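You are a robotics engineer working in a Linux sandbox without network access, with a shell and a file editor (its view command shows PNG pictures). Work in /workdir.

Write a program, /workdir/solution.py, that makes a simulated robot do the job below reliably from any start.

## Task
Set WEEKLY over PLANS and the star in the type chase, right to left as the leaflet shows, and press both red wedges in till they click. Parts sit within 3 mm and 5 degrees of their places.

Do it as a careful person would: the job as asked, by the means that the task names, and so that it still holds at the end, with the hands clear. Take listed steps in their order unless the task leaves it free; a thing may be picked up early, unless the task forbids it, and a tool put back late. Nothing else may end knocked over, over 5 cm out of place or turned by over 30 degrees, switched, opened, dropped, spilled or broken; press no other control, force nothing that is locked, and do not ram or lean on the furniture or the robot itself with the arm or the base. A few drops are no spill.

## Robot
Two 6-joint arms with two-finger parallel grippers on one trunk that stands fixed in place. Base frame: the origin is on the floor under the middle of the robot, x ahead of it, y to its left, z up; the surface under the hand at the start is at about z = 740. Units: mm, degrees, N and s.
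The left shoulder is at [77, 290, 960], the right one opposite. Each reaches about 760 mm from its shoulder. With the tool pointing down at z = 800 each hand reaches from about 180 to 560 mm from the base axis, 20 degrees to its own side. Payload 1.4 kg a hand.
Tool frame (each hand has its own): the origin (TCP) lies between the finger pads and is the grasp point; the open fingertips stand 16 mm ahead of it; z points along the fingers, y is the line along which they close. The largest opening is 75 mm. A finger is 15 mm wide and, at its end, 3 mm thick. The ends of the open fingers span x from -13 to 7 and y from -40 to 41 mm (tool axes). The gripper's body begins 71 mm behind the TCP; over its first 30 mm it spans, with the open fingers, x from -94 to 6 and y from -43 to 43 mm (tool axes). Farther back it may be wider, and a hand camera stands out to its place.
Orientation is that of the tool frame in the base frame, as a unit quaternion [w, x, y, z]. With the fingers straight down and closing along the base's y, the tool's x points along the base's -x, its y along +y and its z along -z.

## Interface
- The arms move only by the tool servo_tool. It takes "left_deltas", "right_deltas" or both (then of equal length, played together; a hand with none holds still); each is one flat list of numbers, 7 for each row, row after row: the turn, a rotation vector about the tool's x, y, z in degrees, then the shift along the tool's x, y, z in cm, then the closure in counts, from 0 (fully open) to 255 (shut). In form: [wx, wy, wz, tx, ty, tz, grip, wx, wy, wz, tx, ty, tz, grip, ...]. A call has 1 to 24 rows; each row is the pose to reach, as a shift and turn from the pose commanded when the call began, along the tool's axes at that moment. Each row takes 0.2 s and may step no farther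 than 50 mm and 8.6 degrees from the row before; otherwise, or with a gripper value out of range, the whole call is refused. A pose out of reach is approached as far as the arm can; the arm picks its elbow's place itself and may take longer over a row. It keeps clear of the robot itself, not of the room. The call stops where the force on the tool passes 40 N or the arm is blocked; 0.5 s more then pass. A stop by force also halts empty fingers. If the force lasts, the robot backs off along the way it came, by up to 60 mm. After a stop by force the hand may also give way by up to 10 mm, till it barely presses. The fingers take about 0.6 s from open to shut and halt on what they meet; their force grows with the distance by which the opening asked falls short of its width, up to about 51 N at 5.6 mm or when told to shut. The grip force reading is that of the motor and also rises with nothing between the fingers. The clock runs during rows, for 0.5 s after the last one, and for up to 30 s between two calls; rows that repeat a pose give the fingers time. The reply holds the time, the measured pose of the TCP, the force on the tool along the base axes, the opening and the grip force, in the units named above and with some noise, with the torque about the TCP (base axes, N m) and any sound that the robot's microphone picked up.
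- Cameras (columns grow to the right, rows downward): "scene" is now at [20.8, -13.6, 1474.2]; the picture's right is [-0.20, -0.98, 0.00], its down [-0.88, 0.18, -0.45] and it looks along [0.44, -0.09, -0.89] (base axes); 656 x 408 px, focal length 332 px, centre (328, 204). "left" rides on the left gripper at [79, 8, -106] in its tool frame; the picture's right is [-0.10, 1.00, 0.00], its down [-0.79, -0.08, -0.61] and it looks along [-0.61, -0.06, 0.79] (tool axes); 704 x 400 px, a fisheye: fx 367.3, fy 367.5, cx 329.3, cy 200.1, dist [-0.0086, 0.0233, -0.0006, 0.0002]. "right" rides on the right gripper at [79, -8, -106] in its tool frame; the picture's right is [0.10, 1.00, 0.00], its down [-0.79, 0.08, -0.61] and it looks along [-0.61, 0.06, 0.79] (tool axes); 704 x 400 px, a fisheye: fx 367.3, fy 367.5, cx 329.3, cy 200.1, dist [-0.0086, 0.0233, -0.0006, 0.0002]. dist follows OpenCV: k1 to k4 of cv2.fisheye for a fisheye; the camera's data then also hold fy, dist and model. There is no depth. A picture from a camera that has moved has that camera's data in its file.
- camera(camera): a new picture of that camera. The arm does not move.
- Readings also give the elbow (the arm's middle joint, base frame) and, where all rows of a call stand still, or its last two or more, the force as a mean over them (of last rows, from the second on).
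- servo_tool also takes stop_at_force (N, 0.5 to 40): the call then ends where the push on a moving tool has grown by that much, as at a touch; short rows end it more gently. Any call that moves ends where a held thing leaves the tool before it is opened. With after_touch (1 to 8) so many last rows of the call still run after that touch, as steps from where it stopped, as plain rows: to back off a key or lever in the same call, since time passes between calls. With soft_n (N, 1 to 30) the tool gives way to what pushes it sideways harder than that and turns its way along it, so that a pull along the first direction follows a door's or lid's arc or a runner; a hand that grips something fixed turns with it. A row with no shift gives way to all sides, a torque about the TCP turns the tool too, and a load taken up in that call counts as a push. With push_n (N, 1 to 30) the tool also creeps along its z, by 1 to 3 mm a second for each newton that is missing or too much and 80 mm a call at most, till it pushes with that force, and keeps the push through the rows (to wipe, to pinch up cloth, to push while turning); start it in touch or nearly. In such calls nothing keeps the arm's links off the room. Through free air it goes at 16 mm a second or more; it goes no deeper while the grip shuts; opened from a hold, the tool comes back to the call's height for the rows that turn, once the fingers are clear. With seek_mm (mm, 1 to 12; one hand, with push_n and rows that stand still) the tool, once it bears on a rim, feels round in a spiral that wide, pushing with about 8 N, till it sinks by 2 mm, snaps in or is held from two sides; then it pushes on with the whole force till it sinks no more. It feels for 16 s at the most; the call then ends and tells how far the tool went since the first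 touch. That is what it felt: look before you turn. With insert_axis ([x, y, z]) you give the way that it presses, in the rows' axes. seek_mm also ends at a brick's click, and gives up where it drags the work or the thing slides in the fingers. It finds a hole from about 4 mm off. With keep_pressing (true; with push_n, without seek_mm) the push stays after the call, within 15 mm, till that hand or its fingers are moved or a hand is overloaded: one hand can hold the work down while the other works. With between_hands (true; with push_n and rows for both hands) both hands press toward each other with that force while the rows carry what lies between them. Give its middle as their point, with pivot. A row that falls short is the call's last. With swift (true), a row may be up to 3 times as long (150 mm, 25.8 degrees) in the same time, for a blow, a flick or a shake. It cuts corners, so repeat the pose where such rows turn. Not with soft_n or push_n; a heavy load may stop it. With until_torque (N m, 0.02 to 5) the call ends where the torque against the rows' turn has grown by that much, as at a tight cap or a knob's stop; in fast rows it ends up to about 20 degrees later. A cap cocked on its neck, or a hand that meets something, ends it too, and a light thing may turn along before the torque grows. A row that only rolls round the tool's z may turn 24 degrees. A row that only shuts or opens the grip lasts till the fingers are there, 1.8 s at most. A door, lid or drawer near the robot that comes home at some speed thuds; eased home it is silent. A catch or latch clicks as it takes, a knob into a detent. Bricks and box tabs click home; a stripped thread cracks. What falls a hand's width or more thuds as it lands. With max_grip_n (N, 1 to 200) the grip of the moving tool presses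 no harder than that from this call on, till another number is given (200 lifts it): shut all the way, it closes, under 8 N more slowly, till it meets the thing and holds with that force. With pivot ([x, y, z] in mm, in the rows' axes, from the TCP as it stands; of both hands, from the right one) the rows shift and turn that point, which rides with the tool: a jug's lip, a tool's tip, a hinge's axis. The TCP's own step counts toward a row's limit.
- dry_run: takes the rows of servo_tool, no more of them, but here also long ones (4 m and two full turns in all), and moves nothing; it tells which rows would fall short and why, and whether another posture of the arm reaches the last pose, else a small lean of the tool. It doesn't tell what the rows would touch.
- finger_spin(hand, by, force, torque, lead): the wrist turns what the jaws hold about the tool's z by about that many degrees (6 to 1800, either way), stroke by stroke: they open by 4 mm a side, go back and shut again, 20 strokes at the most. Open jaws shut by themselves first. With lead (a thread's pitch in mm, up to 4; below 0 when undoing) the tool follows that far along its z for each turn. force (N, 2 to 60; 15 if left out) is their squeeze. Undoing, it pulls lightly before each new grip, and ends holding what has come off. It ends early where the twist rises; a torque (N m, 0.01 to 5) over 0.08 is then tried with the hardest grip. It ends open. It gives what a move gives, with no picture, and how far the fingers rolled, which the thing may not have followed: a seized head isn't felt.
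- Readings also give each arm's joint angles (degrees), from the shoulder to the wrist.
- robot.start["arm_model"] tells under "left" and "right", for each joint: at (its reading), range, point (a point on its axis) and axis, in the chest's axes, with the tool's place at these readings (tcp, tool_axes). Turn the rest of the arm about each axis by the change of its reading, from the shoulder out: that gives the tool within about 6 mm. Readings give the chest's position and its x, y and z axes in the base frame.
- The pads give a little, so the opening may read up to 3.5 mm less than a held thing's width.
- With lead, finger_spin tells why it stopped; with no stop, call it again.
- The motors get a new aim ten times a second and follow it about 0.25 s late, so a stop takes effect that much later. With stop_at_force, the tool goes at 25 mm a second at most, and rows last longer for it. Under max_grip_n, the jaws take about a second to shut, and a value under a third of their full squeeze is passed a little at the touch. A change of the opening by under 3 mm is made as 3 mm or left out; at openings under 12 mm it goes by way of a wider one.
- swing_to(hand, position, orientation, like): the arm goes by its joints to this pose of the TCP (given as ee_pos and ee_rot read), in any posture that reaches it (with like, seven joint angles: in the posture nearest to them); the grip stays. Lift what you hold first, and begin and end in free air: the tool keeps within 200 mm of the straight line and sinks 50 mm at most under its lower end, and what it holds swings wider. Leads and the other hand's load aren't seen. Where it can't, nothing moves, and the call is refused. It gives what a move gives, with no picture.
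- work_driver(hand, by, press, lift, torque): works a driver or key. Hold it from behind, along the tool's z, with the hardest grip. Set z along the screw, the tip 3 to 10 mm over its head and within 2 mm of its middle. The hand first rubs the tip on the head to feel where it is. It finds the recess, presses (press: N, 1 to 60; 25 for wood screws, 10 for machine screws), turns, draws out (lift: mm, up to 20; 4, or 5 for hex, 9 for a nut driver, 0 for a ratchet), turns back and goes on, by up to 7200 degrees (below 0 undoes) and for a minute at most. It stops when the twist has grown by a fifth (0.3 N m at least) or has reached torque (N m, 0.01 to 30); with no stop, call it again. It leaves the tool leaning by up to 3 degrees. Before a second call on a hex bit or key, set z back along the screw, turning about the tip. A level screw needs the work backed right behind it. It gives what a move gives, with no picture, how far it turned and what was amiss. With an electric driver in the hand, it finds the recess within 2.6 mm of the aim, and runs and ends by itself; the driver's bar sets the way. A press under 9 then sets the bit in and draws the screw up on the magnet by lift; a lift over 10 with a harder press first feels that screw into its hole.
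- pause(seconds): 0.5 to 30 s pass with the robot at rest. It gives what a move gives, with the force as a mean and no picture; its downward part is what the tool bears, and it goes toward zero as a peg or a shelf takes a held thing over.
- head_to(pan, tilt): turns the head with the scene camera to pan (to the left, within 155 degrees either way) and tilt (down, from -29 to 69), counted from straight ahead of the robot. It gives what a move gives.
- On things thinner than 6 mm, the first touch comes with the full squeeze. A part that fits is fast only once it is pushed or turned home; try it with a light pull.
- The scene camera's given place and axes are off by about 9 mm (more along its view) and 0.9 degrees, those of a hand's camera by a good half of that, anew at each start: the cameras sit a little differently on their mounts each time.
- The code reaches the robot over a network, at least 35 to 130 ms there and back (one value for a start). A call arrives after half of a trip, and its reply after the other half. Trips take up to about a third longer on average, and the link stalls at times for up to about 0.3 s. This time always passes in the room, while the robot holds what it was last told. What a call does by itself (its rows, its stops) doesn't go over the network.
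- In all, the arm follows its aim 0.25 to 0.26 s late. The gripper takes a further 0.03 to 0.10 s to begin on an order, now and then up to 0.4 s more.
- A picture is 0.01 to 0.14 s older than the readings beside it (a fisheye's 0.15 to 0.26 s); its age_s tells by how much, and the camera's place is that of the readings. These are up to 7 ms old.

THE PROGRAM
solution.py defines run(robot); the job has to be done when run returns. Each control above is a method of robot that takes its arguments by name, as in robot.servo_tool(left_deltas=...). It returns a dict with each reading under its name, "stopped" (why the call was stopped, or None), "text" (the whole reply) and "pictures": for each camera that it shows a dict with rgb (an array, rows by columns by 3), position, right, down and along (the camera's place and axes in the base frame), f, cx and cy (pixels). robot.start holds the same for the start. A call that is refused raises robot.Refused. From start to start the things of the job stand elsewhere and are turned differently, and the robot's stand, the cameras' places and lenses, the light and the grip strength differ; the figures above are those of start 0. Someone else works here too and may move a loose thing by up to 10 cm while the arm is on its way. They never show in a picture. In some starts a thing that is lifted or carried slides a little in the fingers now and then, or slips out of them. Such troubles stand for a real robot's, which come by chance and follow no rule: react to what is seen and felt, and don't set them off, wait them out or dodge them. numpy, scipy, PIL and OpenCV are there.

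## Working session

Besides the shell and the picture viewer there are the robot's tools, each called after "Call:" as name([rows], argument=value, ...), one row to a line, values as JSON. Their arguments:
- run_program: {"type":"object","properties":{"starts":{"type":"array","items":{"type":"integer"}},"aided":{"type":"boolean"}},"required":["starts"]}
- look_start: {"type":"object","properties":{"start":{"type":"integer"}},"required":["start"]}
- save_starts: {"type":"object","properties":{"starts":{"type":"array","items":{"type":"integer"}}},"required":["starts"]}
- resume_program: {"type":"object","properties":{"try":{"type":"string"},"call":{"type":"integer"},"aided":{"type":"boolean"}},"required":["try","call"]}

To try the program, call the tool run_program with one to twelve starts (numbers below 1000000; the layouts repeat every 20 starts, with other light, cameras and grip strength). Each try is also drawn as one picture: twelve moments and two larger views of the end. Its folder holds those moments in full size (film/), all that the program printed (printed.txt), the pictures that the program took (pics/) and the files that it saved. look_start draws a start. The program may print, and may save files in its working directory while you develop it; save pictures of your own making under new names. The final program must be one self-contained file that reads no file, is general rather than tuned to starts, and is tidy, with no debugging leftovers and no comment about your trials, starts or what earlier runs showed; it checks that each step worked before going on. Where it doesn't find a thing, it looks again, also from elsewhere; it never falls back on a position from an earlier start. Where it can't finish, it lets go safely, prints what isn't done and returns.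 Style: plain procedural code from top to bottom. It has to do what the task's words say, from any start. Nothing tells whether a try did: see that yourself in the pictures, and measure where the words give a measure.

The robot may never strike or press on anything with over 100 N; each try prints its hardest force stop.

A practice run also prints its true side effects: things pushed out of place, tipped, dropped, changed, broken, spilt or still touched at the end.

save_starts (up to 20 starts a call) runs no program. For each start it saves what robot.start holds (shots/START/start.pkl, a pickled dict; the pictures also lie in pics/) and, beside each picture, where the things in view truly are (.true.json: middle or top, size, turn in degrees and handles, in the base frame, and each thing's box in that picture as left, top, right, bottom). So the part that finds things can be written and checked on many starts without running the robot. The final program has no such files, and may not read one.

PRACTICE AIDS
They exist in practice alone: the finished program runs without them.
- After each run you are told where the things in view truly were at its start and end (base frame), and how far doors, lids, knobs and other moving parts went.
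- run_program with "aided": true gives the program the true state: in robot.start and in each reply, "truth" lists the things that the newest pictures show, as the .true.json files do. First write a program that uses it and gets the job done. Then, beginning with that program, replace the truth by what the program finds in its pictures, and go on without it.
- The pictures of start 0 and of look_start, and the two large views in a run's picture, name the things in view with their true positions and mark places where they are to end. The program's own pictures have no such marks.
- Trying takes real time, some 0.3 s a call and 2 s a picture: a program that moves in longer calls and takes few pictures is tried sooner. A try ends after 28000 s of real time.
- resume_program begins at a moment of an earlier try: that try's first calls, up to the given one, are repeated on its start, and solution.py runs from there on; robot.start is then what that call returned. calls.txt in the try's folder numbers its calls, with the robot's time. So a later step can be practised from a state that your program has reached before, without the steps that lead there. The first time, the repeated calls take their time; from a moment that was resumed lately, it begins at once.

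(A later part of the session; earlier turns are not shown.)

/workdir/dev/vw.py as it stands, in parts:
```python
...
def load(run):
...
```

```bash
cd /workdir; cat src/p4.py src/p5.py
```

```text
# ---------------------------------------------------------------- the map of the table

def tints(view, rgb):
    """How much warmer and redder than the table the pixels are."""
    return np.subtract(colour_ratios(rgb), np.reshape(colour_ratios(S.arms[view.hand].table), (2, 1, 1)))


def map_table(view):
    """Adds the view's votes to the map: bare table, bare tray or the leaflet's paper."""
    hidden = hidden_by(view, set_parts())
    outline = project(view, place(S.chase, CORNERS * [94, 57, 12] - [0, 0, 10]))
    cv2.fillConvexPoly(hidden, cv2.convexHull(outline.astype(np.int32)), 1)
    soft = SimpleNamespace(lens=view.lens, camera=view.camera, hidden=hidden,
                           rgb=cv2.GaussianBlur(view.rgb, (0, 0), 1.3))
    rgb, seen = flatten(soft, shift(MAP_X.mean(), 0, TABLE + 1), np.ptp(MAP_X) / 2, MAP_Y[-1], 1 / CELL)
    x, y, z = view.camera[:3, 3]
    near = np.ones((3, 3))
    seen = cv2.erode(np.uint8(seen & (np.hypot(MAP_X - x, MAP_Y[:, None] - y) < 1.7 * (z - TABLE))), near) > 0
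    (warm, red), light = tints(view, rgb), np.log(rgb.mean(2) + 6)
    even = seen & (cv2.morphologyEx(light, cv2.MORPH_GRADIENT, near) < .14)
    table = even & (abs(warm) < .09) & (abs(red) < .06)
    if table.sum() > 150:
        light, grey = light - np.median(light[table]), abs(red - .3 * warm) < .09
        S.votes += np.dstack([table & (light > -.45), even & grey & (warm < -.2) & (abs(light + 1) < .5),
                              seen & grey & (warm < -.13) & (light > -.25)])
        find_leaflet()


def mapped(kind):
    return (S.votes.argmax(2) == kind) & S.votes.any(2)


def find_leaflet():
    """Where the leaflet's foot is in each row of the map, and how far the hands may go there."""
    paper = mapped(2) & (MAP_X > S.chase[0, 3] + 50) & (abs(MAP_Y - S.chase[1, 3]) < 330)[:, None]
    paper = cv2.morphologyEx(np.uint8(paper), cv2.MORPH_OPEN, np.ones((7, 2))) > 0
    bare = cv2.morphologyEx(np.uint8(mapped(0)), cv2.MORPH_OPEN, np.ones((3, 3))) > 0
    foot = np.where(paper.any(1), MAP_X[paper.argmax(1)] - CELL, 1e3)
    unseen = np.where(abs(MAP_Y - S.chase[1, 3]) < 280, S.chase[0, 3] + 120, 700)
    back = np.where(paper.any(1), foot, np.maximum(unseen, (bare * MAP_X).max(1)))
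    S.paper, S.back = (minimum_filter1d(median_filter(edge, 7), 9) for edge in (foot, back))


def on_leaflet(point):
    return point[0] > np.interp(point[1], MAP_Y, S.paper)


def floors(point):
    """The heights at which a thing may rest at this point, the likeliest first."""
    x, y, _ = abs(place(inv(S.chase), point))
    top = TABLE + CHASE_HEIGHT
    if x < CHASE_HALF[0] and y < CHASE_HALF[1]:
        return [top - CHANNEL_DEPTH, top] if abs(y - CHANNEL_MIDDLE) < 9 else [top]
    weight = np.outer(np.exp(-((MAP_Y - point[1]) / 17) ** 2), np.exp(-((MAP_X - point[0]) / 17) ** 2))
    return [TRAY, TABLE] if weight[mapped(1)].sum() > weight[mapped(0)].sum() else [TABLE, TRAY]


def free_spots():
    """Level places with room for a part and the fingers, those in the middle first."""
    spots = []
    for kind, z in (0, TABLE), (1, TRAY):
        bare = cv2.morphologyEx(np.uint8(mapped(kind)), cv2.MORPH_CLOSE, np.ones((2, 2)))
        rows, columns = np.nonzero(cv2.distanceTransform(bare, cv2.DIST_L2, 3) * CELL > (30, 24)[kind])
        spots.append(np.c_[MAP_X[columns], MAP_Y[rows], np.full(len(rows), z)])
    spots = np.vstack(spots).astype(float)
    off_chase = norm(np.maximum(abs(place(inv(S.chase), spots)[:, :2]) - CHASE_HALF, 0), axis=1)
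    spots = spots[(off_chase > 34) & (spots[:, 0] > 230) & (spots[:, 0] < np.interp(spots[:, 1], MAP_Y, S.back) - 50)]
    for part in S.parts:
        spots = spots[norm(spots[:, :2] - part.pose[:2, 3], axis=1) > 50]
    spots, chosen = spots[norm((spots[:, :2] - [380, 0]) * [.7, 1], axis=1).argsort()], []
    while len(spots) and len(chosen) < 36:
        chosen.append(spots[0])
        spots = spots[norm(spots - spots[0], axis=1) > 28 + abs(spots[0, 1]) / 6]
    return chosen


# ---------------------------------------------------------------- finding the parts

STAMPS = {name: -drawn(loops, np.eye(4), 15, 1.25)[5:-5, 19 - int(WIDTH[name] * .62):20 + int(WIDTH[name] * .62)]
          for name, loops in OUTLINES.items()}
SIDES_UP = [turn(0, 0), turn(0, 90), turn(0, -90), turn(1, 90), turn(1, -90), turn(0, 180)]
TURNS = [turn(2, yaw) @ side for side in SIDES_UP for yaw in (0, 90, 180, 270)]  # all the ways a box can rest


def well_seen(view, points, margin=19):
    """Whether a part at each of the points would be seen whole, and steeply enough to be read."""
    pixels, sight = project(view, points), view.camera[:3, 3] - points
    column, row = np.clip(np.round(pixels), 0, np.array(view.hidden.shape[::-1]) - 1).astype(int).T
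    distance = norm(sight, axis=-1)
    return ((view.room[row, column] * distance / view.lens['f'] > margin) & (sight[..., 2] > .65 * distance)
            & (distance < 400))


def blobs(view):
    """The places where something has the size and colour of a loose part, and whether it is red."""
    scale, eye = .7, view.camera[:3, 3]
    frame, reach = shift(eye[0], eye[1], TABLE + 17), round(.15 * (eye[2] - TABLE)) * 10
    rgb, seen = flatten(SimpleNamespace(**{**vars(view), 'hidden': hidden_by(view, set_parts())}), frame, reach,
                        reach, scale)
    warm, red = tints(view, cv2.GaussianBlur(rgb, (0, 0), .7))
    disc, found = cv2.getStructuringElement(cv2.MORPH_ELLIPSE, (7, 7)), []
    for is_red, mask, least in (True, red > .6, 6.8), (False, warm > .3, 8), (False, warm > .13, 8):
        mask = cv2.morphologyEx(np.uint8(mask & seen & (is_red | (red < .6))), cv2.MORPH_CLOSE, disc)
        depth = cv2.GaussianBlur(cv2.distanceTransform(mask, cv2.DIST_L2, 3) / scale, (0, 0), 1.5)
        peaks = (depth == cv2.dilate(depth, np.ones((15, 15)))) & (depth > least) & (depth < 21)
        core = np.argwhere(depth > least - 1)
        for peak in sorted(np.argwhere(peaks), key=lambda peak: -depth[tuple(peak)]):
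            near = core[norm(core - peak, axis=1) < 19 * scale]
            row, column = np.average(near, 0, depth[tuple(near.T)] - least + 1)
            point = place(frame, [column / scale - reach, row / scale - reach, 0])
            if all(norm(point - other) > 15 for other, _ in found):
                found.append((point, is_red))
    return found


def read_face(view, centre):
    """Matches the letters' faces with the picture around a point: (match, name, pose of the face), best first."""
    frame = shift(*centre)
    rgb, _ = flatten(view, frame, 40, 40, 1.25)
    patch = np.log(np.maximum(rgb[..., 0] - .6 * rgb[..., 2], 0) + 8)
    found = []
    for yaw in range(0, 360, 10):
        turned = cv2.warpAffine(patch, cv2.getRotationMatrix2D((50, 50), yaw, 1), (101, 101))[18:-18, 18:-18]
        for name, stamp in STAMPS.items():
            match = cv2.matchTemplate(turned, stamp, cv2.TM_CCOEFF_NORMED)
            _, best, _, at = cv2.minMaxLoc(match)
            found.append((best, name, yaw, (np.array(at) - (np.array(match.shape[::-1]) - 1) / 2) / 1.25))
    found.sort(key=lambda f: -f[0])
    chosen = []
    for best, name, yaw, at in found[:40]:
        m = frame @ turn(2, yaw) @ shift(*at, 0)
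        if best > found[0][0] - .13 and all(name != other or m[:2, 0] @ o[:2, 0] < .85 for _, other, o in chosen):
            chosen.append((best, name, m))
    return chosen[:5]


def reach_down(name, m):
    """How far a part that is turned as in m reaches below its middle."""
    return abs(m[2, :3]) @ half_size(name)


def rest_on(view, name, m, floor):
    """The part's pose, moved along the line of sight till the part rests on the floor."""
    sight = view.camera[:3, 3] - m[:3, 3]
    return shift(*sight * (floor + reach_down(name, m) - m[2, 3]) / sight[2]) @ m


def fit_part(view, name, guess, sigma=(.5, .5, 10, 5, 5, 1.5), reaches=(5, 3, 2, 2), covers=(), axes=np.eye(4)):
    """Fits a part; sigma goes by the given axes: three turns, then three shifts."""
    frame = shift(*guess[:3, 3] - axes[:3, 3]) @ axes
    turned, model = inv(frame) @ guess, part_model(name, guess[2, :3])

    def turned_model(_, eye):
        rows = model(view, place(inv(turned), eye))
        return np.c_[place(turned, rows[:, :3]), place(turned, rows[:, 3:6]), rows[:, 6:]]

    found = fit([view], frame, turned_model, sigma, reaches, covers)
    found.name, found.pose, found.score = name, found.pose @ turned, found.share
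    found.sure, found.distance = False, norm(view.camera[:3, 3] - guess[:3, 3])
    return found


def best(fits):
    return max(fits, key=lambda found: found.score, default=None)


def read_letter(view, point):
    """The upright letter at this point, if there is one."""
    fits, levels = [], floors(point)
    for match, name, face in read_face(view, [point[0], point[1], levels[0] + 23]):
        for floor in levels if match > .6 else []:
            sight = view.camera[:3, 3] - face[:3, 3]
            guess = shift(*sight * (floor - levels[0]) / sight[2]) @ face @ shift(0, 0, -half_size(name)[2])
            fits.append(fit_part(view, name, guess, reaches=(4, 3, 2, 2)))
            fits[-1].score += match - .05 * (floor != levels[0])
    found = best(fits)
    if found and found.score > 1.1 and found.share > .36:
        found.sure = True
        return found


def rough_box(view, name, point):
    """The rough pose of a wedge or a blank block at this point."""
    reach = 8 if norm(view.camera[:3, 3] - point) < 260 else 5
    return best(fit_part(view, name, rest_on(view, name, shift(*point) @ turn(2, yaw), floors(point)[0]),
                         (.5, .5, 20, 8, 8, 1), (reach, 5, 3, 2, 2)) for yaw in range(0, 180, 30))


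def take_stock(view):
    """Brings the map and the list of loose parts up to date with a view."""
    map_table(view)
    for point, red in blobs(view):
        if on_leaflet(point) or not well_seen(view, point, 13):
            continue
        part = rough_box(view, WEDGE, point) if red else read_letter(view, point) or rough_box(view, BLANK, point)
        if not well_seen(view, part.pose[:3, 3], 15) or part.name == BLANK and part.share < .36:
            continue
        twins = [old for old in S.parts if apart(old.pose, part.pose) < 16]
        if not any(outranks(old, part) for old in twins):
            S.parts = [old for old in S.parts if not any(old is twin for twin in twins)] + [part]
    S.parts = [part for part in S.parts if not on_leaflet(part.pose[:3, 3])]


def outranks(old, new):
    """Whether an earlier sighting at the same place is the better one."""
    if (old.name == WEDGE) != (new.name == WEDGE):
        return old.name == WEDGE and new.name == BLANK
    if old.sure != new.sure:
        return old.sure and old.distance < 1.3 * new.distance
    if old.name != new.name:
        return old.score - old.distance / 1500 > new.score - new.distance / 1500
    return old.distance < .8 * new.distance


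def forget(part):
    S.parts = [other for other in S.parts if other is not part]


def survey(done, centre=(400, 0), radius=1e3):
    """Looks over the table around a point, from as few places as will do, until done() holds."""
    cells = np.array([(x, y, TABLE + 20.) for x in range(180, 660, 24) for y in range(-552, 553, 24)])
    cells = cells[norm(cells[:, :2] - centre, axis=1) < radius]
    cells = cells[norm(cells[:, :2] - centre, axis=1).argsort()]
    options = []
    for hand, arm in S.arms.items():
        for x, y in itertools.product(range(220, 640, 80), range(-80, 520, 80)):
            target = np.array([x, y * SIDE[hand], TABLE + 20.])
            for roll, distance in ((0, 330), (90, 270), (-90, 270)) if norm(target[:2] - centre) < radius + 60 else ():
                goal = viewpoint(hand, target, distance, roll, 12 * (roll == 0), 22)
                if goal is not None:
                    view = SimpleNamespace(**{**vars(arm.open_view), 'camera': goal @ arm.mount})
                    options.append((hand, goal, well_seen(view, cells, 24)))
    worth = np.linspace(1, .4, len(cells))
    while options and not done():
        worth[cells[:, 0] > np.interp(cells[:, 1], MAP_Y, S.paper) - 10] = 0
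        gains = [worth[covered].sum() * (.5 if S.arms[hand].parked else 1) for hand, _, covered in options]
        if max(gains) < .8:
            break
        hand, goal, _ = options.pop(int(np.argmax(gains)))
        if strain(hand, goal) < 10:
            S.arms[hand].grip = 0
            go(hand, goal)
            view = look(hand)
            take_stock(view)
            worth[well_seen(view, cells)] = 0
            note('survey', hand, goal[:3, 3], max(gains), ' '.join(p.name for p in S.parts))


def inspect(part, name):
    """Works out from close by, and from several sides, how a wedge or a block with no face in sight lies."""
    point, views, scores = part.pose[:3, 3], [], 0
    forget(part)
    for roll in 0, 100, -100:
        goals = {hand: viewpoint(hand, point, 190, roll, -12, 23) for hand in SIDE}
        hands = [hand for hand in SIDE if goals[hand] is not None]
        if not hands:
            continue
        hand = min(hands, key=lambda h: strain(h, goals[h]) + 2 * S.arms[h].parked - SIDE[h] * point[1] / 100)
        S.arms[hand].grip = 0
        go(hand, goals[hand])
        view = look(hand)
        if not views:
            near = [p for p, red in blobs(view) if red == (name == WEDGE) and norm((p - point)[:2]) < 22]
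            if not near or name != WEDGE and read_letter(view, near[0]):
                take_stock(view)
                return
            box = rough_box(view, part.name if part.name == WEDGE else BLANK, near[0])
            point, tops = box.pose[:3, 3], TURNS[4 * (name != WEDGE):]
            guesses = [rest_on(view, name, level(box.pose, point[2]) @ m, floor)
                       for floor in floors(point) for m in tops]
            scores = np.array([-.04 * (i >= len(tops)) - .03 * (m[2, 2] < -.5) for i, m in enumerate(guesses)])
        fits = [fit_part(view, name, guess, (.5, .5, 8, 3, 3, 1)) for guess in guesses]
        scores = scores + [found.share for found in fits]
        views.append(fits)
        guesses = [found.pose for found in views[0]]
        upright = np.array([m[2, 2] > .5 for m in guesses])
        note('inspect', name, hand, [(round(scores[i], 2), guesses[i][2, :3].round().astype(int).tolist()) for i in np.argsort(-scores)[:8:2]])
        if name == WEDGE and scores[upright].max() > max(.6, scores[~upright].max() + .12):
            break
    if views and scores.max() > .25 * len(views):
        found = views[0][scores.argmax()]
        found.sure = True
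        S.parts.append(found)


# ---------------------------------------------------------------- planning a move

FINGERTIP = np.array([(x, 0, 16 - back) for back in range(20) for x in (6, -8.5 - .85 * back)])
# Points on the hand: tool x, y, z, and by which share of the opening they move along y.
HAND_POINTS = np.array([(x, side * y, 16 - back, side / 2) for back in (0, 8, 17, 29, 44) for side in (-1, 1)
                        for x in np.linspace(-8.5 - .85 * back, 6, 3 + back // 9) for y in (0, 3 + .17 * back)]
                       + [(x, y, -71, 0) for x in range(-94, 7, 20) for y in range(-43, 44, 17)]
                       + [(x, y, -88, 0) for x in (64, 84, 104) for y in (-22, 0, 22)])
ABOVE = 38  # from this height a grip or a setting is aimed
DETOUR = 7  # what it costs to put a part down on the way


def obstacles(skip=None):
    """The chase and all the parts but one, as boxes: their inverse poses and half sizes."""
    parts = [(part.name, part.pose) for part in S.parts if part is not skip] + set_parts()
    poses = [m for _, m in parts] + [raised(S.chase, -CHASE_HEIGHT / 2)]
    return inv(poses), np.array([half_size(name) for name, _ in parts] + [(*CHASE_HALF, CHASE_HEIGHT / 2)])


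def crowding(m, opening, boxes):
    """How near the hand at pose m comes to the boxes: 0 is clear of them, infinite is in one."""
    points = HAND_POINTS[:, :3] + np.outer(HAND_POINTS[:, 3], [0, opening, 0])
    poses, halves = boxes[0] @ m, boxes[1]
    near = norm(poses[:, :3, 3], axis=1) < 125 + halves[:, 0]
    local = points @ poses[near, :3, :3].transpose(0, 2, 1) + poses[near, None, :3, 3]
    room = (abs(local) - halves[near, None]).max(2).min(initial=9)
    return np.inf if room < -1.5 else max(0, 4 - room) ** 2 / 3


def opening_for(m, size, boxes):
    """The cost of taking a thing of that size at pose m, and how wide to open for it."""
    return min((crowding(m, size + spare, boxes) + cost, size + spare) for spare, cost in ((13, 0), (8, 1)))


def handling(hand, m, size, boxes):
    cost = strain(hand, m)
    return cost if cost == np.inf else cost + strain(hand, raised(m, ABOVE)) + opening_for(m, size, boxes)[0]


def upright(m):
    return m[2, 2] > .7


def size_between(name, grip):
    return abs(grip[:3, 1]) @ half_size(name) * 2


def level_grips(name, m):
    """The grips from above on a part that rests as in m: (cost, the tool's pose in the part's frame).

    Where a grip is fit for setting the part, the fingers do not stand out toward the letter before it.
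    """
    grips = []
    for side in (side for side in TURNS if upright(m @ inv(side))):
        half, ahead = abs(side[:3, :3]) @ half_size(name), round(side[0, 0]) * upright(side)
        for lean, (depth, cost) in itertools.product(range(-30, 31, 6), ((8.5 if name == WEDGE else 10, 0), (6, 4))):
            grip = DOWN @ turn(1, lean)
            tip = place(grip, FINGERTIP)
            z = half[2] - depth - tip[:, 2].min()
            xs = tip[tip[:, 2] + z < half[2] - 1.5 * (name != WEDGE), 0]
            x = -(xs.min() + xs.max()) / 2
            if ahead:
                x = ahead * min(ahead * x, half[0] - 2.5 - (ahead * xs).max())
            grips.append((cost + abs(lean) / 12, inv(side) @ shift(x, 0, z) @ grip))
    return grips


def tipping_grips(m):
    """The slanting grips by which a part that rests as in m can be turned toward face up."""
    grips = [(abs(abs(lean) - 40) / 4, inv(side) @ DOWN @ turn(1, lean) @ shift(1, 0, -14.5))
             for side in TURNS if upright(m @ inv(side)) for lean in (-45, -40, -35, -30, 30, 35, 40, 45)]
    return [(cost, grip) for cost, grip in grips if abs(grip[2, 1]) < .1 and (m[2, 2] < -.7 or grip[2, 2] < -.3)]


def ways_to_set(name, target, boxes):
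    """The cheapest ways to hold a part while it is set at the target: (cost, hand, grip)."""
    ways = [(cost + handling(hand, target @ grip, 24, boxes) + crowding(target @ grip, 24, boxes), hand, grip)
            for cost, grip in level_grips(name, np.eye(4)) if abs(grip[1, 1]) > .9 for hand in SIDE]
    return sorted((way for way in ways if way[0] < 30), key=lambda way: way[0])[:40]


def direct_move(name, m, ways, boxes):
    """The cheapest move that takes a part from pose m right into its place."""
    move = SimpleNamespace(cost=np.inf)
    for cost, hand, grip in ways if upright(m) else []:
        for held in [m, m @ turn(2, 180)] if name in ('N', WEDGE) else [m]:
            total = cost + handling(hand, held @ grip, 24, boxes) if cost < move.cost else np.inf
            if total < move.cost:
                move = SimpleNamespace(cost=total, hand=hand, grip=grip, pose=held, rest=None)
    return move


def still_to_do(name, m, ways, boxes):
    """What it will cost to get a part into its place once it rests at pose m."""
    if upright(m):
        return min(direct_move(name, m, ways[:14], boxes).cost, 2 * DETOUR + norm(m[:2, 3] - [380, 0]) / 40)
    tipping = [handling(hand, m @ grip, size_between(name, grip), boxes)
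               for cost, grip in tipping_grips(m) if cost == 0 for hand in SIDE]
    return min(tipping) + 3 * DETOUR * (1 if m[2, 2] > -.7 else 2)


def letting_go(name, rest, hand, grip, boxes):
    """The cost of bringing a part to its resting pose, and the pose in which it is let go for that.

    Where the hand cannot lean so far, the part is let go on an edge, from which it settles by itself.
    """
    m = rest @ grip
    lean, options = np.degrees(np.arccos(np.clip(-m[2, 2], -1, 1))), [(np.inf, rest)]
    for tilt in [0] if lean < 36 else [lean - limit for limit in (45, 40, 35, 30) if 0 <= lean - limit < 26]:
        held = shift(*rest[:3, 3]) @ pose([*unit(np.cross(m[:3, 2], [0, 0, -1])) * tilt, 0, 0, 0])
        held = held @ shift(*-rest[:3, 3]) @ rest
        held = raised(held, rest[2, 3] - reach_down(name, rest) - place(held, solid(name))[:, 2].min()) if tilt else rest
        cost = handling(hand, held @ grip, size_between(name, grip), boxes)
        options.append((cost + (tilt / (7 if name == WEDGE else 10)) ** 2, held))
    return min(options, key=lambda option: option[0])


def staged_move(part, ways, boxes, limit):
    """The cheapest move that puts a part down where, and so turned that, it is easier to go on with."""
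    name, m = part.name, part.pose
    grips = level_grips(name, m) + ([] if upright(m) else tipping_grips(m))
    picks = [(cost + handling(hand, m @ grip, size_between(name, grip), boxes), hand, grip)
             for cost, grip in grips for hand in SIDE]
    picks = sorted((pick for pick in picks if pick[0] < 40), key=lambda pick: pick[0])
    sides = [side for side in SIDES_UP if side[2, :3] @ m[2, :3] > .7 or -.1 < side[2, 2] - m[2, 2] - .6 < .9]
    rests = [shift(x, y, z + reach_down(name, side)) @ turn(2, yaw) @ side
             for x, y, z in free_spots() for side in sides for yaw in range(0, 360, 30)]
    move = SimpleNamespace(cost=limit)
    for onward, rest in sorted(((DETOUR + still_to_do(name, rest, ways, boxes) + apart(rest, m) / 400, rest)
                                for rest in rests), key=lambda option: option[0]):
        fitting = [pick for pick in picks if (rest @ pick[2])[2, 2] < -.35 and abs((rest @ pick[2])[2, 1]) < .1]
        for cost, hand, grip in fitting[:24]:
            if onward + cost < move.cost:
                last, held = letting_go(name, rest, hand, grip, boxes)
                if onward + cost + last < move.cost:
                    move = SimpleNamespace(cost=onward + cost + last, hand=hand, grip=grip, pose=m, rest=rest,
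                                           let_go=held)
    return move


def plan(parts, target):
    """The best next move toward having one of the parts, which are all alike, at the target; or None."""
    moves = []
    for staged in False, True:
        for part in parts:
            boxes, limit = obstacles(part), min([move.cost for move in moves], default=np.inf)
            ways = ways_to_set(part.name, target, boxes)
            if ways and not staged:
                moves.append(direct_move(part.name, part.pose, ways, boxes))
            elif ways and limit > ways[0][0] + DETOUR + 1:
                moves.append(staged_move(part, ways, boxes, limit))
            else:
                continue
            moves[-1].part = part
    return min((move for move in moves if hasattr(move, 'hand')), key=lambda move: move.cost, default=None)
```

```bash
cd /workdir; cat src/p6.py src/dbg.py; cat src/mk.sh
```

```text
# ---------------------------------------------------------------- taking a part and putting it down

def holding(hand, name, grip):
    return -3.5 < S.arms[hand].width - size_between(name, grip) < 2


def relax(hand):
    """Takes the push off the hand."""
    glide(hand, [tool(hand)])


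def let_go(hand, opening):
    relax(hand)
    open_to(hand, opening, 3)
    here = tool(hand)
    glide(hand, [raised(here, 16), raised(here, max(ABOVE, CLEAR - here[2, 3]))], 8, hold=3)


def sight_again(view, part, expected):
    """The part as this view shows it, if it is still about where it was expected."""
    if part.name != WEDGE and upright(expected):
        found = read_letter(view, expected[:3, 3])
        if found and found.name == 'N' and found.pose[:2, 0] @ expected[:2, 0] < 0:
            found.pose = found.pose @ turn(2, 180)
    else:
        found = best(fit_part(view, part.name, shift(x, y, 0) @ expected)
                     for x, y in itertools.product((-3, 0, 3), repeat=2))
    if found and found.name == part.name and found.share > .28:
        found = fit_part(view, part.name, found.pose, (1, 1, 5, 4, 4, 2.5), (3, 2, 2))
        change = twist(inv(expected) @ found.pose)
        note('sight', found.share, change, truth_of(part.name, found.pose))
        if norm(change[:3]) < 12 and norm(change[3:]) < 12:
            return found.pose


def pick(move):
    """Takes the part as planned and lifts it; where it is not as it was seen, looks for it anew."""
    hand, part, grip, arm = move.hand, move.part, move.grip, S.arms[move.hand]
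    size = size_between(part.name, grip)
    arm.grip = grip_count(size + 24)
    go(hand, raised(move.pose @ grip, ABOVE))
    view = look(hand)
    m = sight_again(view, part, move.pose)
    take_stock(view)
    S.trail = move.pose[:2, 3]
    S.parts = [other for other in S.parts if apart(other.pose, move.pose if m is None else m) > 14]
    if m is None:
        note('not there')
        return False
    cost, opening = opening_for(m @ grip, size, obstacles())
    if cost > move.cost + 8 or strain(hand, m @ grip) == np.inf:
        part.pose = m
        S.parts.append(part)
        note('crowded', cost)
        return False
    arm.grip = grip_count(opening)
    glide(hand, [raised(m @ grip, 17)])
    settle(hand, raised(m @ grip, 17), (1.5, 2, (opening - size) / 8, 3))
    if glide(hand, [m @ grip], 6):
        settle(hand, m @ grip, (1.2, 1.5, 1.3, 1.5), 3)
    miss = twist(inv(m @ grip) @ tool(hand))
    note('down', miss)
    if arm.lost or norm(miss[3:]) > 4.5:
        let_go(hand, opening)
        return False
    open_to(hand, 0, 3)
    miss = twist(inv(m @ grip) @ tool(hand))
    move.grip = grip @ shift(miss[3], 0, miss[5]) @ turn(1, miss[1])
    note('grip', arm.width, miss)
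    if not holding(hand, part.name, grip):
        let_go(hand, max(opening, arm.width + 8))
        return False
    arm.stopped_at = None
    return True


def carry(hand, name, grip, goal):
    """Takes the held part to the goal; returns a view from there and the grip as it now is, or None if it fell."""
    arm = S.arms[hand]
    go(hand, goal @ grip)
    if not holding(hand, name, grip):
        S.trail = (tool(hand) if arm.stopped_at is None else arm.stopped_at)[:2, 3]
        note('dropped', arm.width, S.trail)
        if arm.width > 5:
            put_down_anywhere(hand)
        return None
    view = look(hand)
    held = view.tool @ inv(grip)
    kept = fit_part(view, name, held, (.3, 1.5, .3, .8, .3, .8), (3, 2, 2), axes=view.tool)
    slid = best(fit_part(view, name, view.tool @ pose([0, pitch, 0, x, 0, z]) @ inv(grip), (.3, 4, .3, 2, .3, 2),
                         (4, 3, 2, 2), axes=view.tool)
                for pitch, x, z in itertools.product((-10, 0, 10), (-3, 0, 3), (-2, 2, 6)))
    found = slid if slid.share > kept.share + .1 else kept
    note('inhand', kept.share, twist(inv(held) @ kept.pose), slid.share, twist(inv(held) @ slid.pose), truth_of(name, held))
    view.extra = [(name, found.pose)]
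    return view, inv(found.pose) @ view.tool


def put_down_anywhere(hand):
    """Puts down whatever the hand holds, however it is held, at a free spot."""
    here, boxes = tool(hand), obstacles()
    goals = [shift(x, y, z + 29) @ turn(2, yaw) @ shift(*-here[:3, 3]) @ here
             for x, y, z in free_spots() for yaw in range(0, 360, 30)]
    costs = [handling(hand, goal, 26, boxes) + apart(goal, here) / 200 for goal in goals]
    goal = goals[int(np.argmin(costs))] if goals and min(costs) < np.inf else here
    go(hand, raised(goal, max(0, CLEAR - goal[2, 3])))
    glide(hand, [raised(goal, -4)], 5)
    let_go(hand, 46)
    S.trail = goal[:2, 3]


def put_down(move):
    hand, name = move.hand, move.part.name
    carried = carry(hand, name, move.grip, raised(move.let_go, ABOVE + 12))
    if carried:
        goal = move.let_go @ carried[1]
        glide(hand, [raised(goal, 8)])
        glide(hand, [raised(goal, -2.5)], 4)
        note('put', twist(inv(goal) @ tool(hand)))
        let_go(hand, size_between(name, move.grip) + 14)
        S.trail = move.rest[:2, 3]
        take_stock(look(hand))


# ---------------------------------------------------------------- setting a part

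def follow_chase(view, held=()):
    """Brings the chase's pose up to date with a view from close by."""
    fits = [fit_chase(view, S.chase @ shift(x, y, 0), (.3, .3, 1.5, 4, 4, 1.5), (6, 4, 3, 2), held)
            for x, y in ((0, 0), (-4, -3), (-4, 3), (4, -3), (4, 3))]
    found = max(filter(None, fits), key=lambda f: f.points, default=None)
    if found:
        note('chase', found.share, found.points, twist(inv(S.chase) @ found.pose), found.spread[3:])
        S.chase = found.pose
        view.extra = getattr(view, 'extra', []) + [('chase', S.chase)]
    return found is not None


def view_chase(hand):
    """A view of the whole chase from above; the chase is looked for if it is no longer where it was."""
    for attempt in range(3):
        goal = viewpoint(hand, S.chase[:3, 3], 240, 0, 12 - 12 * attempt, 20)
        if goal is not None:
            go(hand, goal)
            view = look(hand)
            if follow_chase(view):
                return view
            found = search_chase(view, S.chase[:2, 3], 130)
            if found:
                S.chase = found.pose
                return view
        spot_chase()
    raise RuntimeError('the chase was lost from sight')


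def place_in_line(name, line, index):
    """Where the part is to go in the chase's frame: against the letter before it; a wedge in the middle of its gap."""
    m = slot(name, line, index)
    behind = min(0, S.set[line, index - 1][1][0, 3] - slot(LINES[line][index - 1], line, index - 1)[0, 3]) if index else 0
    return shift(behind / 2 if name == WEDGE else behind, 0, 0) @ m


def lower_in(hand, name, grip, target, side):
    """Dips one edge of the held part into the channel, lays it against the wall and rights it, pushing down.

    Returns the commanded pose if the part is then down on the channel's floor.
    """
    half, gap = half_size(name), 0 if name == WEDGE else 4.5

    def at(across, height, tilt):
        edge = target @ shift(-gap, side * (half[1] + across), CHANNEL_DEPTH - half[2] + height)
        return edge @ turn(0, -side * tilt) @ shift(0, -side * half[1], half[2]) @ grip

    def above_floor():
        return (inv(target) @ tool(hand) @ inv(grip))[2, 3]

    glide(hand, [at(-3, 17, 8), at(-3, 4, 8)])
    settle(hand, at(-3, 4, 8), (.7, 1.5, 1, 2))
    note('over', twist(inv(at(-3, 4, 8)) @ tool(hand)))
    last = at(.5, -15, 0)
    if not glide(hand, [at(-3, -4.5, 8), at(3, -6, 8), at(2.5, -9, 2), last], 2.5):
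        return None
    note('home', twist(inv(target) @ tool(hand) @ inv(grip)), S.reply[hand + '_ft_force'])
    if above_floor() > 3:
        pushed = at(0, -20, 0)
        wiggle = [shift(*pushed[:3, 3]) @ turn(2, yaw) @ shift(*-pushed[:3, 3]) @ at(across, -20, 0)
                  for yaw, across in ((3, 1.5), (-3, 1.5), (-3, -2), (3, -2), (0, 0))]
        if not glide(hand, wiggle, 2.5, start=last):
            return None
        last = wiggle[-1]
        note('wiggled', twist(inv(target) @ tool(hand) @ inv(grip)), S.reply[hand + '_ft_force'])
    return last if above_floor() < (6 if name == WEDGE else 4) else None


def set_in(move, line, index):
    """Sets the held part in its place; returns whether it was let go there."""
    hand, name, grip = move.hand, move.part.name, move.grip
    for attempt in range(4):
        carried = carry(hand, name, grip, raised(S.chase @ shift(-4, 0, 0) @ place_in_line(name, line, index), ABOVE))
        if not carried:
            return False
        view, grip = carried
        if not follow_chase(view, [(name, view.tool @ inv(grip))]):
            view_chase(hand)
            continue
        target = S.chase @ place_in_line(name, line, index)
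        sides = sorted((1, -1), key=lambda side: strain(hand, target @ turn(0, -side * 8) @ grip) - .1 * side * line)
        last = lower_in(hand, name, grip, target, sides[attempt % 2])
        if last is None:
            relax(hand)
            continue
        if name == WEDGE:
            for depth in 10, 20, 35, 50, 65:
                goal = raised(target @ grip, -depth)
                glide(hand, [goal], 4, start=last)
                last = goal
                note('press', depth, twist(inv(target) @ tool(hand) @ inv(grip)), S.reply[hand + '_ft_force'])
        else:
            glide(hand, [S.chase @ shift(4, 0, -6) @ slot(name, line, index) @ grip], 2.5, start=last)
            note('slide', twist(inv(S.chase @ slot(name, line, index)) @ tool(hand) @ inv(grip)), S.reply[hand + '_ft_force'])
        let_go(hand, 40)
        S.trail = target[:2, 3]
        return True
    put_down_anywhere(hand)
    return False


def seen_in_place(view, name, line, index):
    """The part's pose in the chase's frame, if the view shows it down in its channel and near its place."""
    home = slot(name, line, index)
    others = [(other, S.chase @ m) for key, (other, m) in S.set.items() if key != (line, index)]
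    covers = [(other, m) for other, m in others
              if norm(m[:3, 3] - view.camera[:3, 3]) < norm((S.chase @ home)[:3, 3] - view.camera[:3, 3])]
    seated = best(fit_part(view, name, S.chase @ shift(x, 0, 0) @ home, (1, 1, 1, 3, .5, .6), (4, 3, 2, 2), covers,
                           S.chase) for x in (2, 0, -2, -5))
    free = best(fit_part(view, name, shift(0, 0, z) @ seated.pose, (5, 5, 5, 3, 3, 3), (5, 3, 2, 2), covers, S.chase)
                for z in (0, 4, 9))
    note('RESULT', name, seated.share, twist(inv(S.chase @ home) @ seated.pose), free.share, twist(inv(S.chase @ home) @ free.pose), truth_in_chase(name, home))
    view.extra = getattr(view, 'extra', []) + [(name, seated.pose)]
    off = twist(inv(S.chase @ home) @ free.pose)
    if seated.share > .25 and (free.share < seated.share + .15 or norm(off[:3]) < 4.5 and norm(off[4:]) < 2.5):
        return inv(S.chase) @ seated.pose


# ---------------------------------------------------------------- the job

def loose(name):
    return [part for part in S.parts if part.name == name]


def find(name):
    """The loose parts of that name whose poses are known; they are looked for where there are none."""
    for radius in 0, 70, 160, 1e3:
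        if radius and not loose(name):
            centre = (400, 0) if S.trail is None else S.trail
            survey(lambda: loose(name) or radius < 1e3 and any(norm(part.pose[:2, 3] - centre) < radius
                                                               for part in loose(BLANK)), centre, radius)
        doubtful = [part for part in loose(name) if not part.sure]
        if radius and name != WEDGE:
            doubtful += [part for part in loose(BLANK) if norm(part.pose[:2, 3] - centre) < radius] if not loose(name) else []
        for part in doubtful:
            if not any(other.sure for other in loose(name)) and any(part is other for other in S.parts):
                inspect(part, name)
        sure = [part for part in loose(name) if part.sure]
        if sure:
            return sure
    return []


def fill(name, line, index):
    """Gets one part into its place, by as many moves as that takes."""
    S.trail = None
    for _ in range(14):
        parts = find(name)
        move = plan(parts, S.chase @ slot(name, line, index))
        if move is None:
            note('no move', name, len(parts))
            for part in parts:
                forget(part)
            continue
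        note('=====', name, move.hand, move.cost, twist(move.pose), 'lean', np.degrees(np.arccos(-(move.pose @ move.grip)[2, 2])), None if move.rest is None else twist(move.let_go))
        if not pick(move):
            continue
        if move.rest is not None:
            put_down(move)
        elif set_in(move, line, index):
            view = look(move.hand)
            S.set[line, index] = name, slot(name, line, index)
            if not follow_chase(view):
                view = view_chase(move.hand)
            m = seen_in_place(view, name, line, index)
            if m is not None and m[0, 3] > slot(name, line, index)[0, 3] - (2.5 if index >= 5 else 7):
                S.set[line, index] = name, m
                return
            del S.set[line, index]
            take_stock(view)
    raise RuntimeError(f'the {name} of {LINES[line]} could not be set')


def all_found():
    return len([part for part in S.parts if part.name != BLANK]) >= 17


def run_job(robot):
    start_up(robot)
    survey(all_found)
    for line, letters in LINES.items():
        for index, name in enumerate(letters):
            fill(name, line, index)
    for line in LINES:
        fill(WEDGE, line, 6)
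    view = view_chase('left')
    for (line, index), (name, _) in S.set.items():
        seen_in_place(view, name, line, index)
    for hand in SIDE:
        park(hand)


import pickle
np.set_printoptions(precision=1, suppress=True, linewidth=200)
NOTES, PICS = [], []
def note(*a):
    NOTES.append('%6.1f #%d p%d ' % (S.reply['time_s'], Logged.calls, len(PICS)) + ' '.join('%.2f' % x if isinstance(x, (float, np.floating)) else str(x) for x in a))
class Logged:
    calls = 0
    def __init__(self, robot): self.r, self.start, self.Refused = robot, robot.start, robot.Refused
    def __getattr__(self, name):
        def f(**kw):
            r = getattr(self.r, name)(**kw); Logged.calls += 1
            odd = [l for l in r['text'].split('\n') if not l.startswith(('left_', 'right_', 'time_s', 'chest', 'head', 'left joints', 'right joints', 'truth'))]
            if name != 'camera' and hasattr(S, 'reply') and (r['stopped'] or odd): note('!!', name, r['stopped'], str(odd)[:200])
            if 'truth' in r and r['truth']: S.truth = r['truth']
            return r
        return f
_make_view = make_view
def make_view(picture, camera):
    v = _make_view(picture, camera); PICS.append(v); return v
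def dump():
    open('notes.txt', 'w').write('\n'.join(NOTES) + '\n')
    pickle.dump(dict(views=[dict(lens={k: x for k, x in v.lens.items() if k != 'rgb'}, jpg=cv2.imencode('.png', v.lens['rgb'])[1], camera=v.camera,
        **{k: getattr(v, k) for k in ('hand', 'q', 'tool', 'width', 'extra') if hasattr(v, k)}) for v in PICS],
        arms={h: vars(a) for h, a in S.arms.items()}), open('views.pkl', 'wb'))

def tname(t):
    n = t['name'].replace('letter ', '').replace(' type block', '').replace('locking ', '')
    return '*' if n == 'star' else n.upper() if len(n) == 1 else n
def tpose(t): return shift(*t['centre']) @ turn(2, t['yaw'])
def truth_of(name, m):
    T = [t for t in getattr(S, 'truth', []) if tname(t) == name]
    if not T: return ''
    t = min(T, key=lambda t: norm(m[:3, 3] - t['centre']))
    return 'T[%s tilt %s]' % (twist(inv(m) @ tpose(t))[2:], t['tilt'])
def truth_in_chase(name, home):
    C = [t for t in getattr(S, 'truth', []) if tname(t) == 'type chase']
    return truth_of(name, raised(tpose(C[0]), 10) @ home) if C else ''
def run(robot):
    try: run_job(Logged(robot))
    finally: dump()
cd /workdir/src; cat p[0-9].py dbg.py $1 > ../solution.py; python3 -m pyflakes ../solution.py 2>/dev/null | head; python3 -c "import ast;ast.parse(open('../solution.py').read())"
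```

```bash
cd /workdir; grep -E "=====|over|home|wiggled|inhand|chase" runs/010_start10/notes.txt | cut -c1-190 | sed -n 1,75p; ls runs/010_start10; sed -n 1,5p runs/010_start10/calls.txt | cut -c1-200
```

```text
 202.2 #86 p33 ===== W left 0.67 [  -0.2    0.3 -129.9  322.8  205.3  757.4] lean 0.31 None
 232.3 #101 p35 inhand 0.59 [-0.  -1.3 -0.  -0.1  0.5 -0.3] 0.59 [-0.  -1.4 -0.  -0.2  0.5 -0.2] T[[0.3 0.  0.2 1.5] tilt 0]
 232.3 #101 p35 chase 0.73 180.76 [ 0.4  0.  -0.1 -0.6  0.7 -0.5] [0.1 0.1 0.2]
 237.0 #104 p35 over [ 0.2  0.3 -0.  -0.8 -0.8 -1.1]
 240.6 #105 p35 home [-0.5  0.3  0.  -2.4 -1.4  8. ] [-3.6, 3.7, 5.4]
 243.7 #106 p35 wiggled [-0.6  0.4  0.4 -2.4 -2.4  7.5] [-2.7, 2.2, 6.9]
 248.0 #110 p36 inhand 0.61 [-0.  -0.2 -0.  -0.   0.1  0.1] 0.62 [-0.  -0.2 -0.   0.   0.  -0. ] T[[0.2 0.4 0.1 0.7] tilt 1]
 248.0 #110 p36 chase 0.75 184.30 [ 0.3 -0.1  0.  -0.3  0.3  1.5] [0.1 0.1 0.2]
 252.9 #113 p36 over [ 0.4  0.   0.1 -0.1  0.2 -0.2]
 256.5 #114 p36 home [ 0.5  0.  -0.1 -5.5 -0.1 -1.9] [3.7, -2.7, 0.0]
 263.4 #119 p37 chase 0.76 176.22 [ 0.1 -0.   0.2  1.2  0.3  0.3] [0.1 0.1 0.2]
 263.4 #119 p37 ===== E left 1.67 [ -0.2  -0.2 -73.8 423.8 171.5 758.3] lean 11.80 None
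 284.6 #130 p39 inhand 0.59 [-0.1 -0.8  0.   0.9  0.9 -0.5] 0.59 [-0.1 -0.9  0.   1.   0.9 -0.8] T[[ 0.1  2.4  0.  -1.9] tilt 1]
 284.6 #130 p39 chase 0.74 148.01 [-0.2  0.2 -0.3 -1.3  0.  -0.8] [0.2 0.1 0.2]
 286.9 #131 p39 over [ 0.2 -0.4  0.1 -0.  -0.6 -1.6]
 290.8 #132 p39 home [-1.   0.8  0.5 -3.4 -1.5 10.2] [-4.4, 3.4, 6.9]
 293.9 #133 p39 wiggled [-1.   1.2  0.5 -4.4 -2.1  8.6] [-3.5, 3.2, 7.8]
 298.2 #137 p40 inhand 0.64 [ 0.  -2.7  0.   0.6 -0.  -0.2] 0.65 [-0.  -2.8  0.   1.  -0.1 -1. ] T[[ 0.1  2.5 -0.6 -2.4] tilt 1]
 298.2 #137 p40 chase 0.74 142.39 [-0.   0.1  0.1  0.   0.4  1.4] [0.2 0.1 0.2]
 300.7 #138 p40 over [-0.2 -0.1 -0.2 -0.3  0.7  0.4]
 304.3 #139 p40 home [ 0.2  0.1  0.  -4.5 -0.2 -0.1] [4.1, -2.0, 2.5]
 311.0 #144 p41 chase 0.78 166.73 [-0.   0.1 -0.   0.4  0.1  0.3] [0.2 0.1 0.2]
 311.0 #144 p41 ===== E right 1.96 [   0.    -0.2   92.7  450.9 -386.2  757.3] lean 0.15 None
 341.0 #158 p43 inhand 0.29 [ 0.1  0.2  0.1  0.1 -0.6  0.2] 0.50 [ 0.  -2.   0.1  1.  -0.8  1.9] T[[-1.5  4.1 -1.1 -1.3] tilt 1]
 341.0 #158 p43 chase 0.71 148.11 [-0.2 -0.   0.2 -0.4 -1.2 -1.6] [0.2 0.1 0.2]
 343.4 #159 p43 over [-0.4 -0.1  0.   0.2  0.3 -1. ]
 347.0 #160 p43 home [-0.   0.3 -0.  -4.2  0.1  2.7] [3.3, 3.1, 8.4]
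 353.9 #165 p44 chase 0.70 128.95 [ 0.  -0.2 -0.1 -0.5 -1.4  0.6] [0.3 0.1 0.1]
 353.9 #165 p44 ===== K right 3.05 [  -0.2   -0.1   63.2  313.2 -316.9  757.2] lean 12.01 None
 372.4 #175 p46 inhand 0.44 [-0.  -0.4  0.1  1.3 -0.8  0.2] 0.46 [-0.  -0.1  0.2  2.  -0.7 -0.5] T[[-0.7  1.9 -0.4 -0.8] tilt 3]
 372.4 #175 p46 chase 0.67 147.28 [-0.1 -0.3  0.   2.3  0.7 -0.5] [0.4 0.1 0.1]
 375.8 #177 p46 over [-0.  -0.1  0.1 -0.7  0.6 -1.2]
 379.5 #178 p46 home [-1.2  0.   0.1 -3.3 -0.5  9.6] [-1.3, 0.7, 12.9]
 382.5 #179 p46 wiggled [-0.7 -0.7  0.3 -1.6 -0.7  9.6] [-2.6, -2.8, 9.2]
 386.8 #183 p47 inhand 0.37 [-0.  -0.   0.   0.1 -0.  -0.1] 0.38 [-0.   0.3  0.   0.4  0.  -0.4] T[[-0.1  1.1 -0.4 -0.5] tilt 3]
 386.8 #183 p47 chase 0.73 145.83 [ 0.  -0.1 -0.  -0.2  0.  -0.3] [0.3 0.1 0.1]
 391.6 #186 p47 over [ 1.1 -0.2  0.  -0.5 -0.7 -0.1]
 395.2 #187 p47 home [ 1.1 -0.7  0.2 -0.9  2.1 10.2] [-5.1, -4.3, 7.4]
 398.3 #188 p47 wiggled [ 0.8 -1.  -0.2  0.4  1.7 10.7] [1.8, 1.6, 7.1]
 402.7 #192 p48 inhand 0.43 [-0.  -0.2 -0.  -0.  -0.   0. ] 0.43 [-0.   0.  -0.  -0.1 -0.   0.1] T[[-0.9  1.2  0.6 -1.2] tilt 3]
 402.7 #192 p48 chase 0.75 146.41 [ 0.   0.   0.   0.6 -0.3  0.3] [0.3 0.1 0.1]
 407.5 #195 p48 over [-0.1 -0.1 -0.  -0.8  0.2 -1.8]
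 411.3 #196 p48 home [-0.3  0.2  0.  -5.3  1.1  0.6] [-1.0, -0.9, 5.4]
 418.2 #201 p49 chase 0.77 146.35 [ 0.1 -0.1 -0.  -1.2 -0.2 -0.1] [0.4 0.1 0.1]
 418.2 #201 p49 ===== L right 2.66 [  -0.1    0.7   28.8  295.1 -429.1  758.5] lean 11.29 None
 437.6 #212 p51 inhand 0.47 [-0.  -0.8  0.1  0.5 -0.6  0.6] 0.51 [-0.  -2.5  0.1  0.  -0.7  1.1] T[[-0.4  1.7 -0.6 -1.2] tilt 1]
 437.6 #212 p51 chase 0.67 179.96 [-0.   0.1  0.   0.8  0.3  0.1] [0.1 0.1 0.1]
 442.5 #215 p51 over [-0.8 -0.3  0.3 -0.7  0.6  0.2]
 446.1 #216 p51 home [-1.2 -0.1  0.  -4.1 -2.5  9.7] [0.2, 1.2, 14.3]
 449.2 #217 p51 wiggled [-0.9 -0.4 -0.  -2.6 -1.5  9.8] [-3.8, -3.5, 11.4]
 453.4 #221 p52 inhand 0.42 [-0.   0.7  0.  -0.3 -0.1  0.7] 0.45 [-0.   0.5  0.  -0.9 -0.1  1.3] T[[-0.8  1.8  0.8 -0.8] tilt 1]
 453.4 #221 p52 chase 0.69 169.99 [ 0.   0.  -0.1 -0.1 -0.4 -0.2] [0.1 0.1 0.1]
 455.9 #222 p52 over [ 0.2  0.1 -0.   0.1  0.6 -1.1]
 459.5 #223 p52 home [ 1.3 -0.4  0.  -3.7  2.9 10.8] [-6.1, -6.4, 9.2]
 462.5 #224 p52 wiggled [ 1.  -0.5  0.4 -1.5  2.3 10.1] [-0.9, -2.3, 14.1]
 466.8 #228 p53 inhand 0.37 [ 0.  -1.2 -0.  -0.1 -0.  -0.3] 0.43 [ 0.  -4.2 -0.  -1.  -0.   0.6] T[[-0.9  1.5  0.5 -2.1] tilt 1]
 466.8 #228 p53 chase 0.63 190.68 [-0.1 -0.   0.1  0.3  0.3  0.2] [0.1 0.1 0.1]
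 470.4 #230 p53 over [-1.   0.1  0.2  0.2  0.8 -1.2]
 474.0 #231 p53 home [-1.7  0.   0.1 -4.1 -1.  10.3] [-0.6, 0.3, 14.4]
 477.1 #232 p53 wiggled [-0.7 -0.5  0.  -2.2 -1.5 10.2] [-3.2, -4.7, 12.7]
 481.4 #236 p54 inhand 0.39 [-0.  -0.3  0.  -0.  -0.   0.1] 0.39 [ 0.  -2.5 -0.  -0.8 -0.   0.9] T[[-0.7  1.2  0.  -2. ] tilt 2]
 481.4 #236 p54 chase 0.69 167.56 [ 0.1  0.   0.   0.1  0.4 -0.1] [0.1 0.1 0.1]
 483.9 #237 p54 over [ 0.4 -0.2 -0.  -0.3 -0.8 -0.3]
 487.5 #238 p54 home [ 1.2 -0.2 -0.1 -4.2  2.9 10.8] [-4.0, -3.8, 8.4]
 490.6 #239 p54 wiggled [ 1.  -0.3  0.1 -2.9  1.8  9.8] [-0.8, -0.5, 14.4]
 503.6 #246 p54 ===== L right 2.65 [   0.5   -0.1  -19.7  397.4 -381.4  757.9] lean 12.06 None
 519.6 #255 p56 inhand 0.45 [-0.  -0.8  0.1 -0.1 -0.7 -0.2] 0.49 [-0.  -2.8  0.1 -0.6 -0.8  0.2] T[[ 0.3  0.9 -0.4 -1. ] tilt 1]
 519.6 #255 p56 chase 0.65 176.41 [ 0.   0.  -0.  -0.3 -0.4 -0. ] [0.1 0.1 0.1]
 523.3 #257 p56 over [-0.6  0.1 -0.3  0.9  0.2  0.3]
 526.9 #258 p56 home [-1.7  0.   0.3 -4.2 -1.   9.4] [-0.4, -0.1, 13.3]
 529.9 #259 p56 wiggled [-1.  -0.4  0.  -2.8 -1.1  9.6] [-4.7, -5.0, 11.1]
 534.2 #263 p57 inhand 0.37 [-0.1 -0.3  0.1  0.  -0.1  0.1] 0.38 [-0.1 -3.3  0.  -0.6 -0.2  0.6] T[[-0.5  1.   1.5 -0.4] tilt 2]
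 534.2 #263 p57 chase 0.67 171.86 [ 0.  -0.  -0.1 -0.  -0.6 -0.4] [0.1 0.1 0.1]
 537.9 #265 p57 over [ 0.5  0.1 -0.3 -0.   0.6 -0.8]
 541.5 #266 p57 home [ 1.1 -0.2  0.2 -3.   3.1 10.3] [-4.7, -4.9, 9.3]
calls.txt
film
film.png
notes.txt
pics
printed.txt
solution.py
views.pkl
1 0.8 s swing_to
2 1.6 s swing_to
3 5.2 s servo_tool
4 8.1 s servo_tool
5 9.2 s head_to
```

```bash
cd /workdir; python3 - <<'E'
import json,glob
f=sorted(glob.glob('shots/10/pics/*scene*.true.json'))[0]
d=json.load(open(f)); print(type(d)); 
L=d if isinstance(d,list) else d.get('things',d)
print(json.dumps(L[:3])[:1200])
E
grep -E "heard|!!" runs/010_start1/notes.txt | cut -c1-200 | head -20; cat runs/010_start1/printed.txt | head
```

```text
<class 'dict'>
[{"name": "type chase", "centre": [380.0, -7.0, 750.0], "size": [178.0, 104.0, 20.0], "yaw": 39.0, "tilt": 0, "foot_top_z": [740.0, 760.0], "box": [284, 165, 344, 220]}, {"name": "letter w type block", "centre": [325.0, 207.0, 758.0], "size": [29.0, 24.0, 23.0], "yaw": -130.0, "tilt": 0, "foot_top_z": [746.0, 769.0], "box": [242, 207, 255, 220]}, {"name": "letter e type block", "centre": [447.0, -384.0, 758.0], "size": [20.0, 24.0, 23.0], "yaw": 92.0, "tilt": 0, "foot_top_z": [746.0, 769.0], "box": [414, 156, 423, 166]}]
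 961.1 #504 p88 !! servo_tool None ['heard: snap']
1013.6 #534 p93 !! servo_tool None ['heard: snap']
1072.1 #560 p98 !! servo_tool None ['heard: pop']
1150.1 #599 p105 !! servo_tool None ['heard: snap']
```

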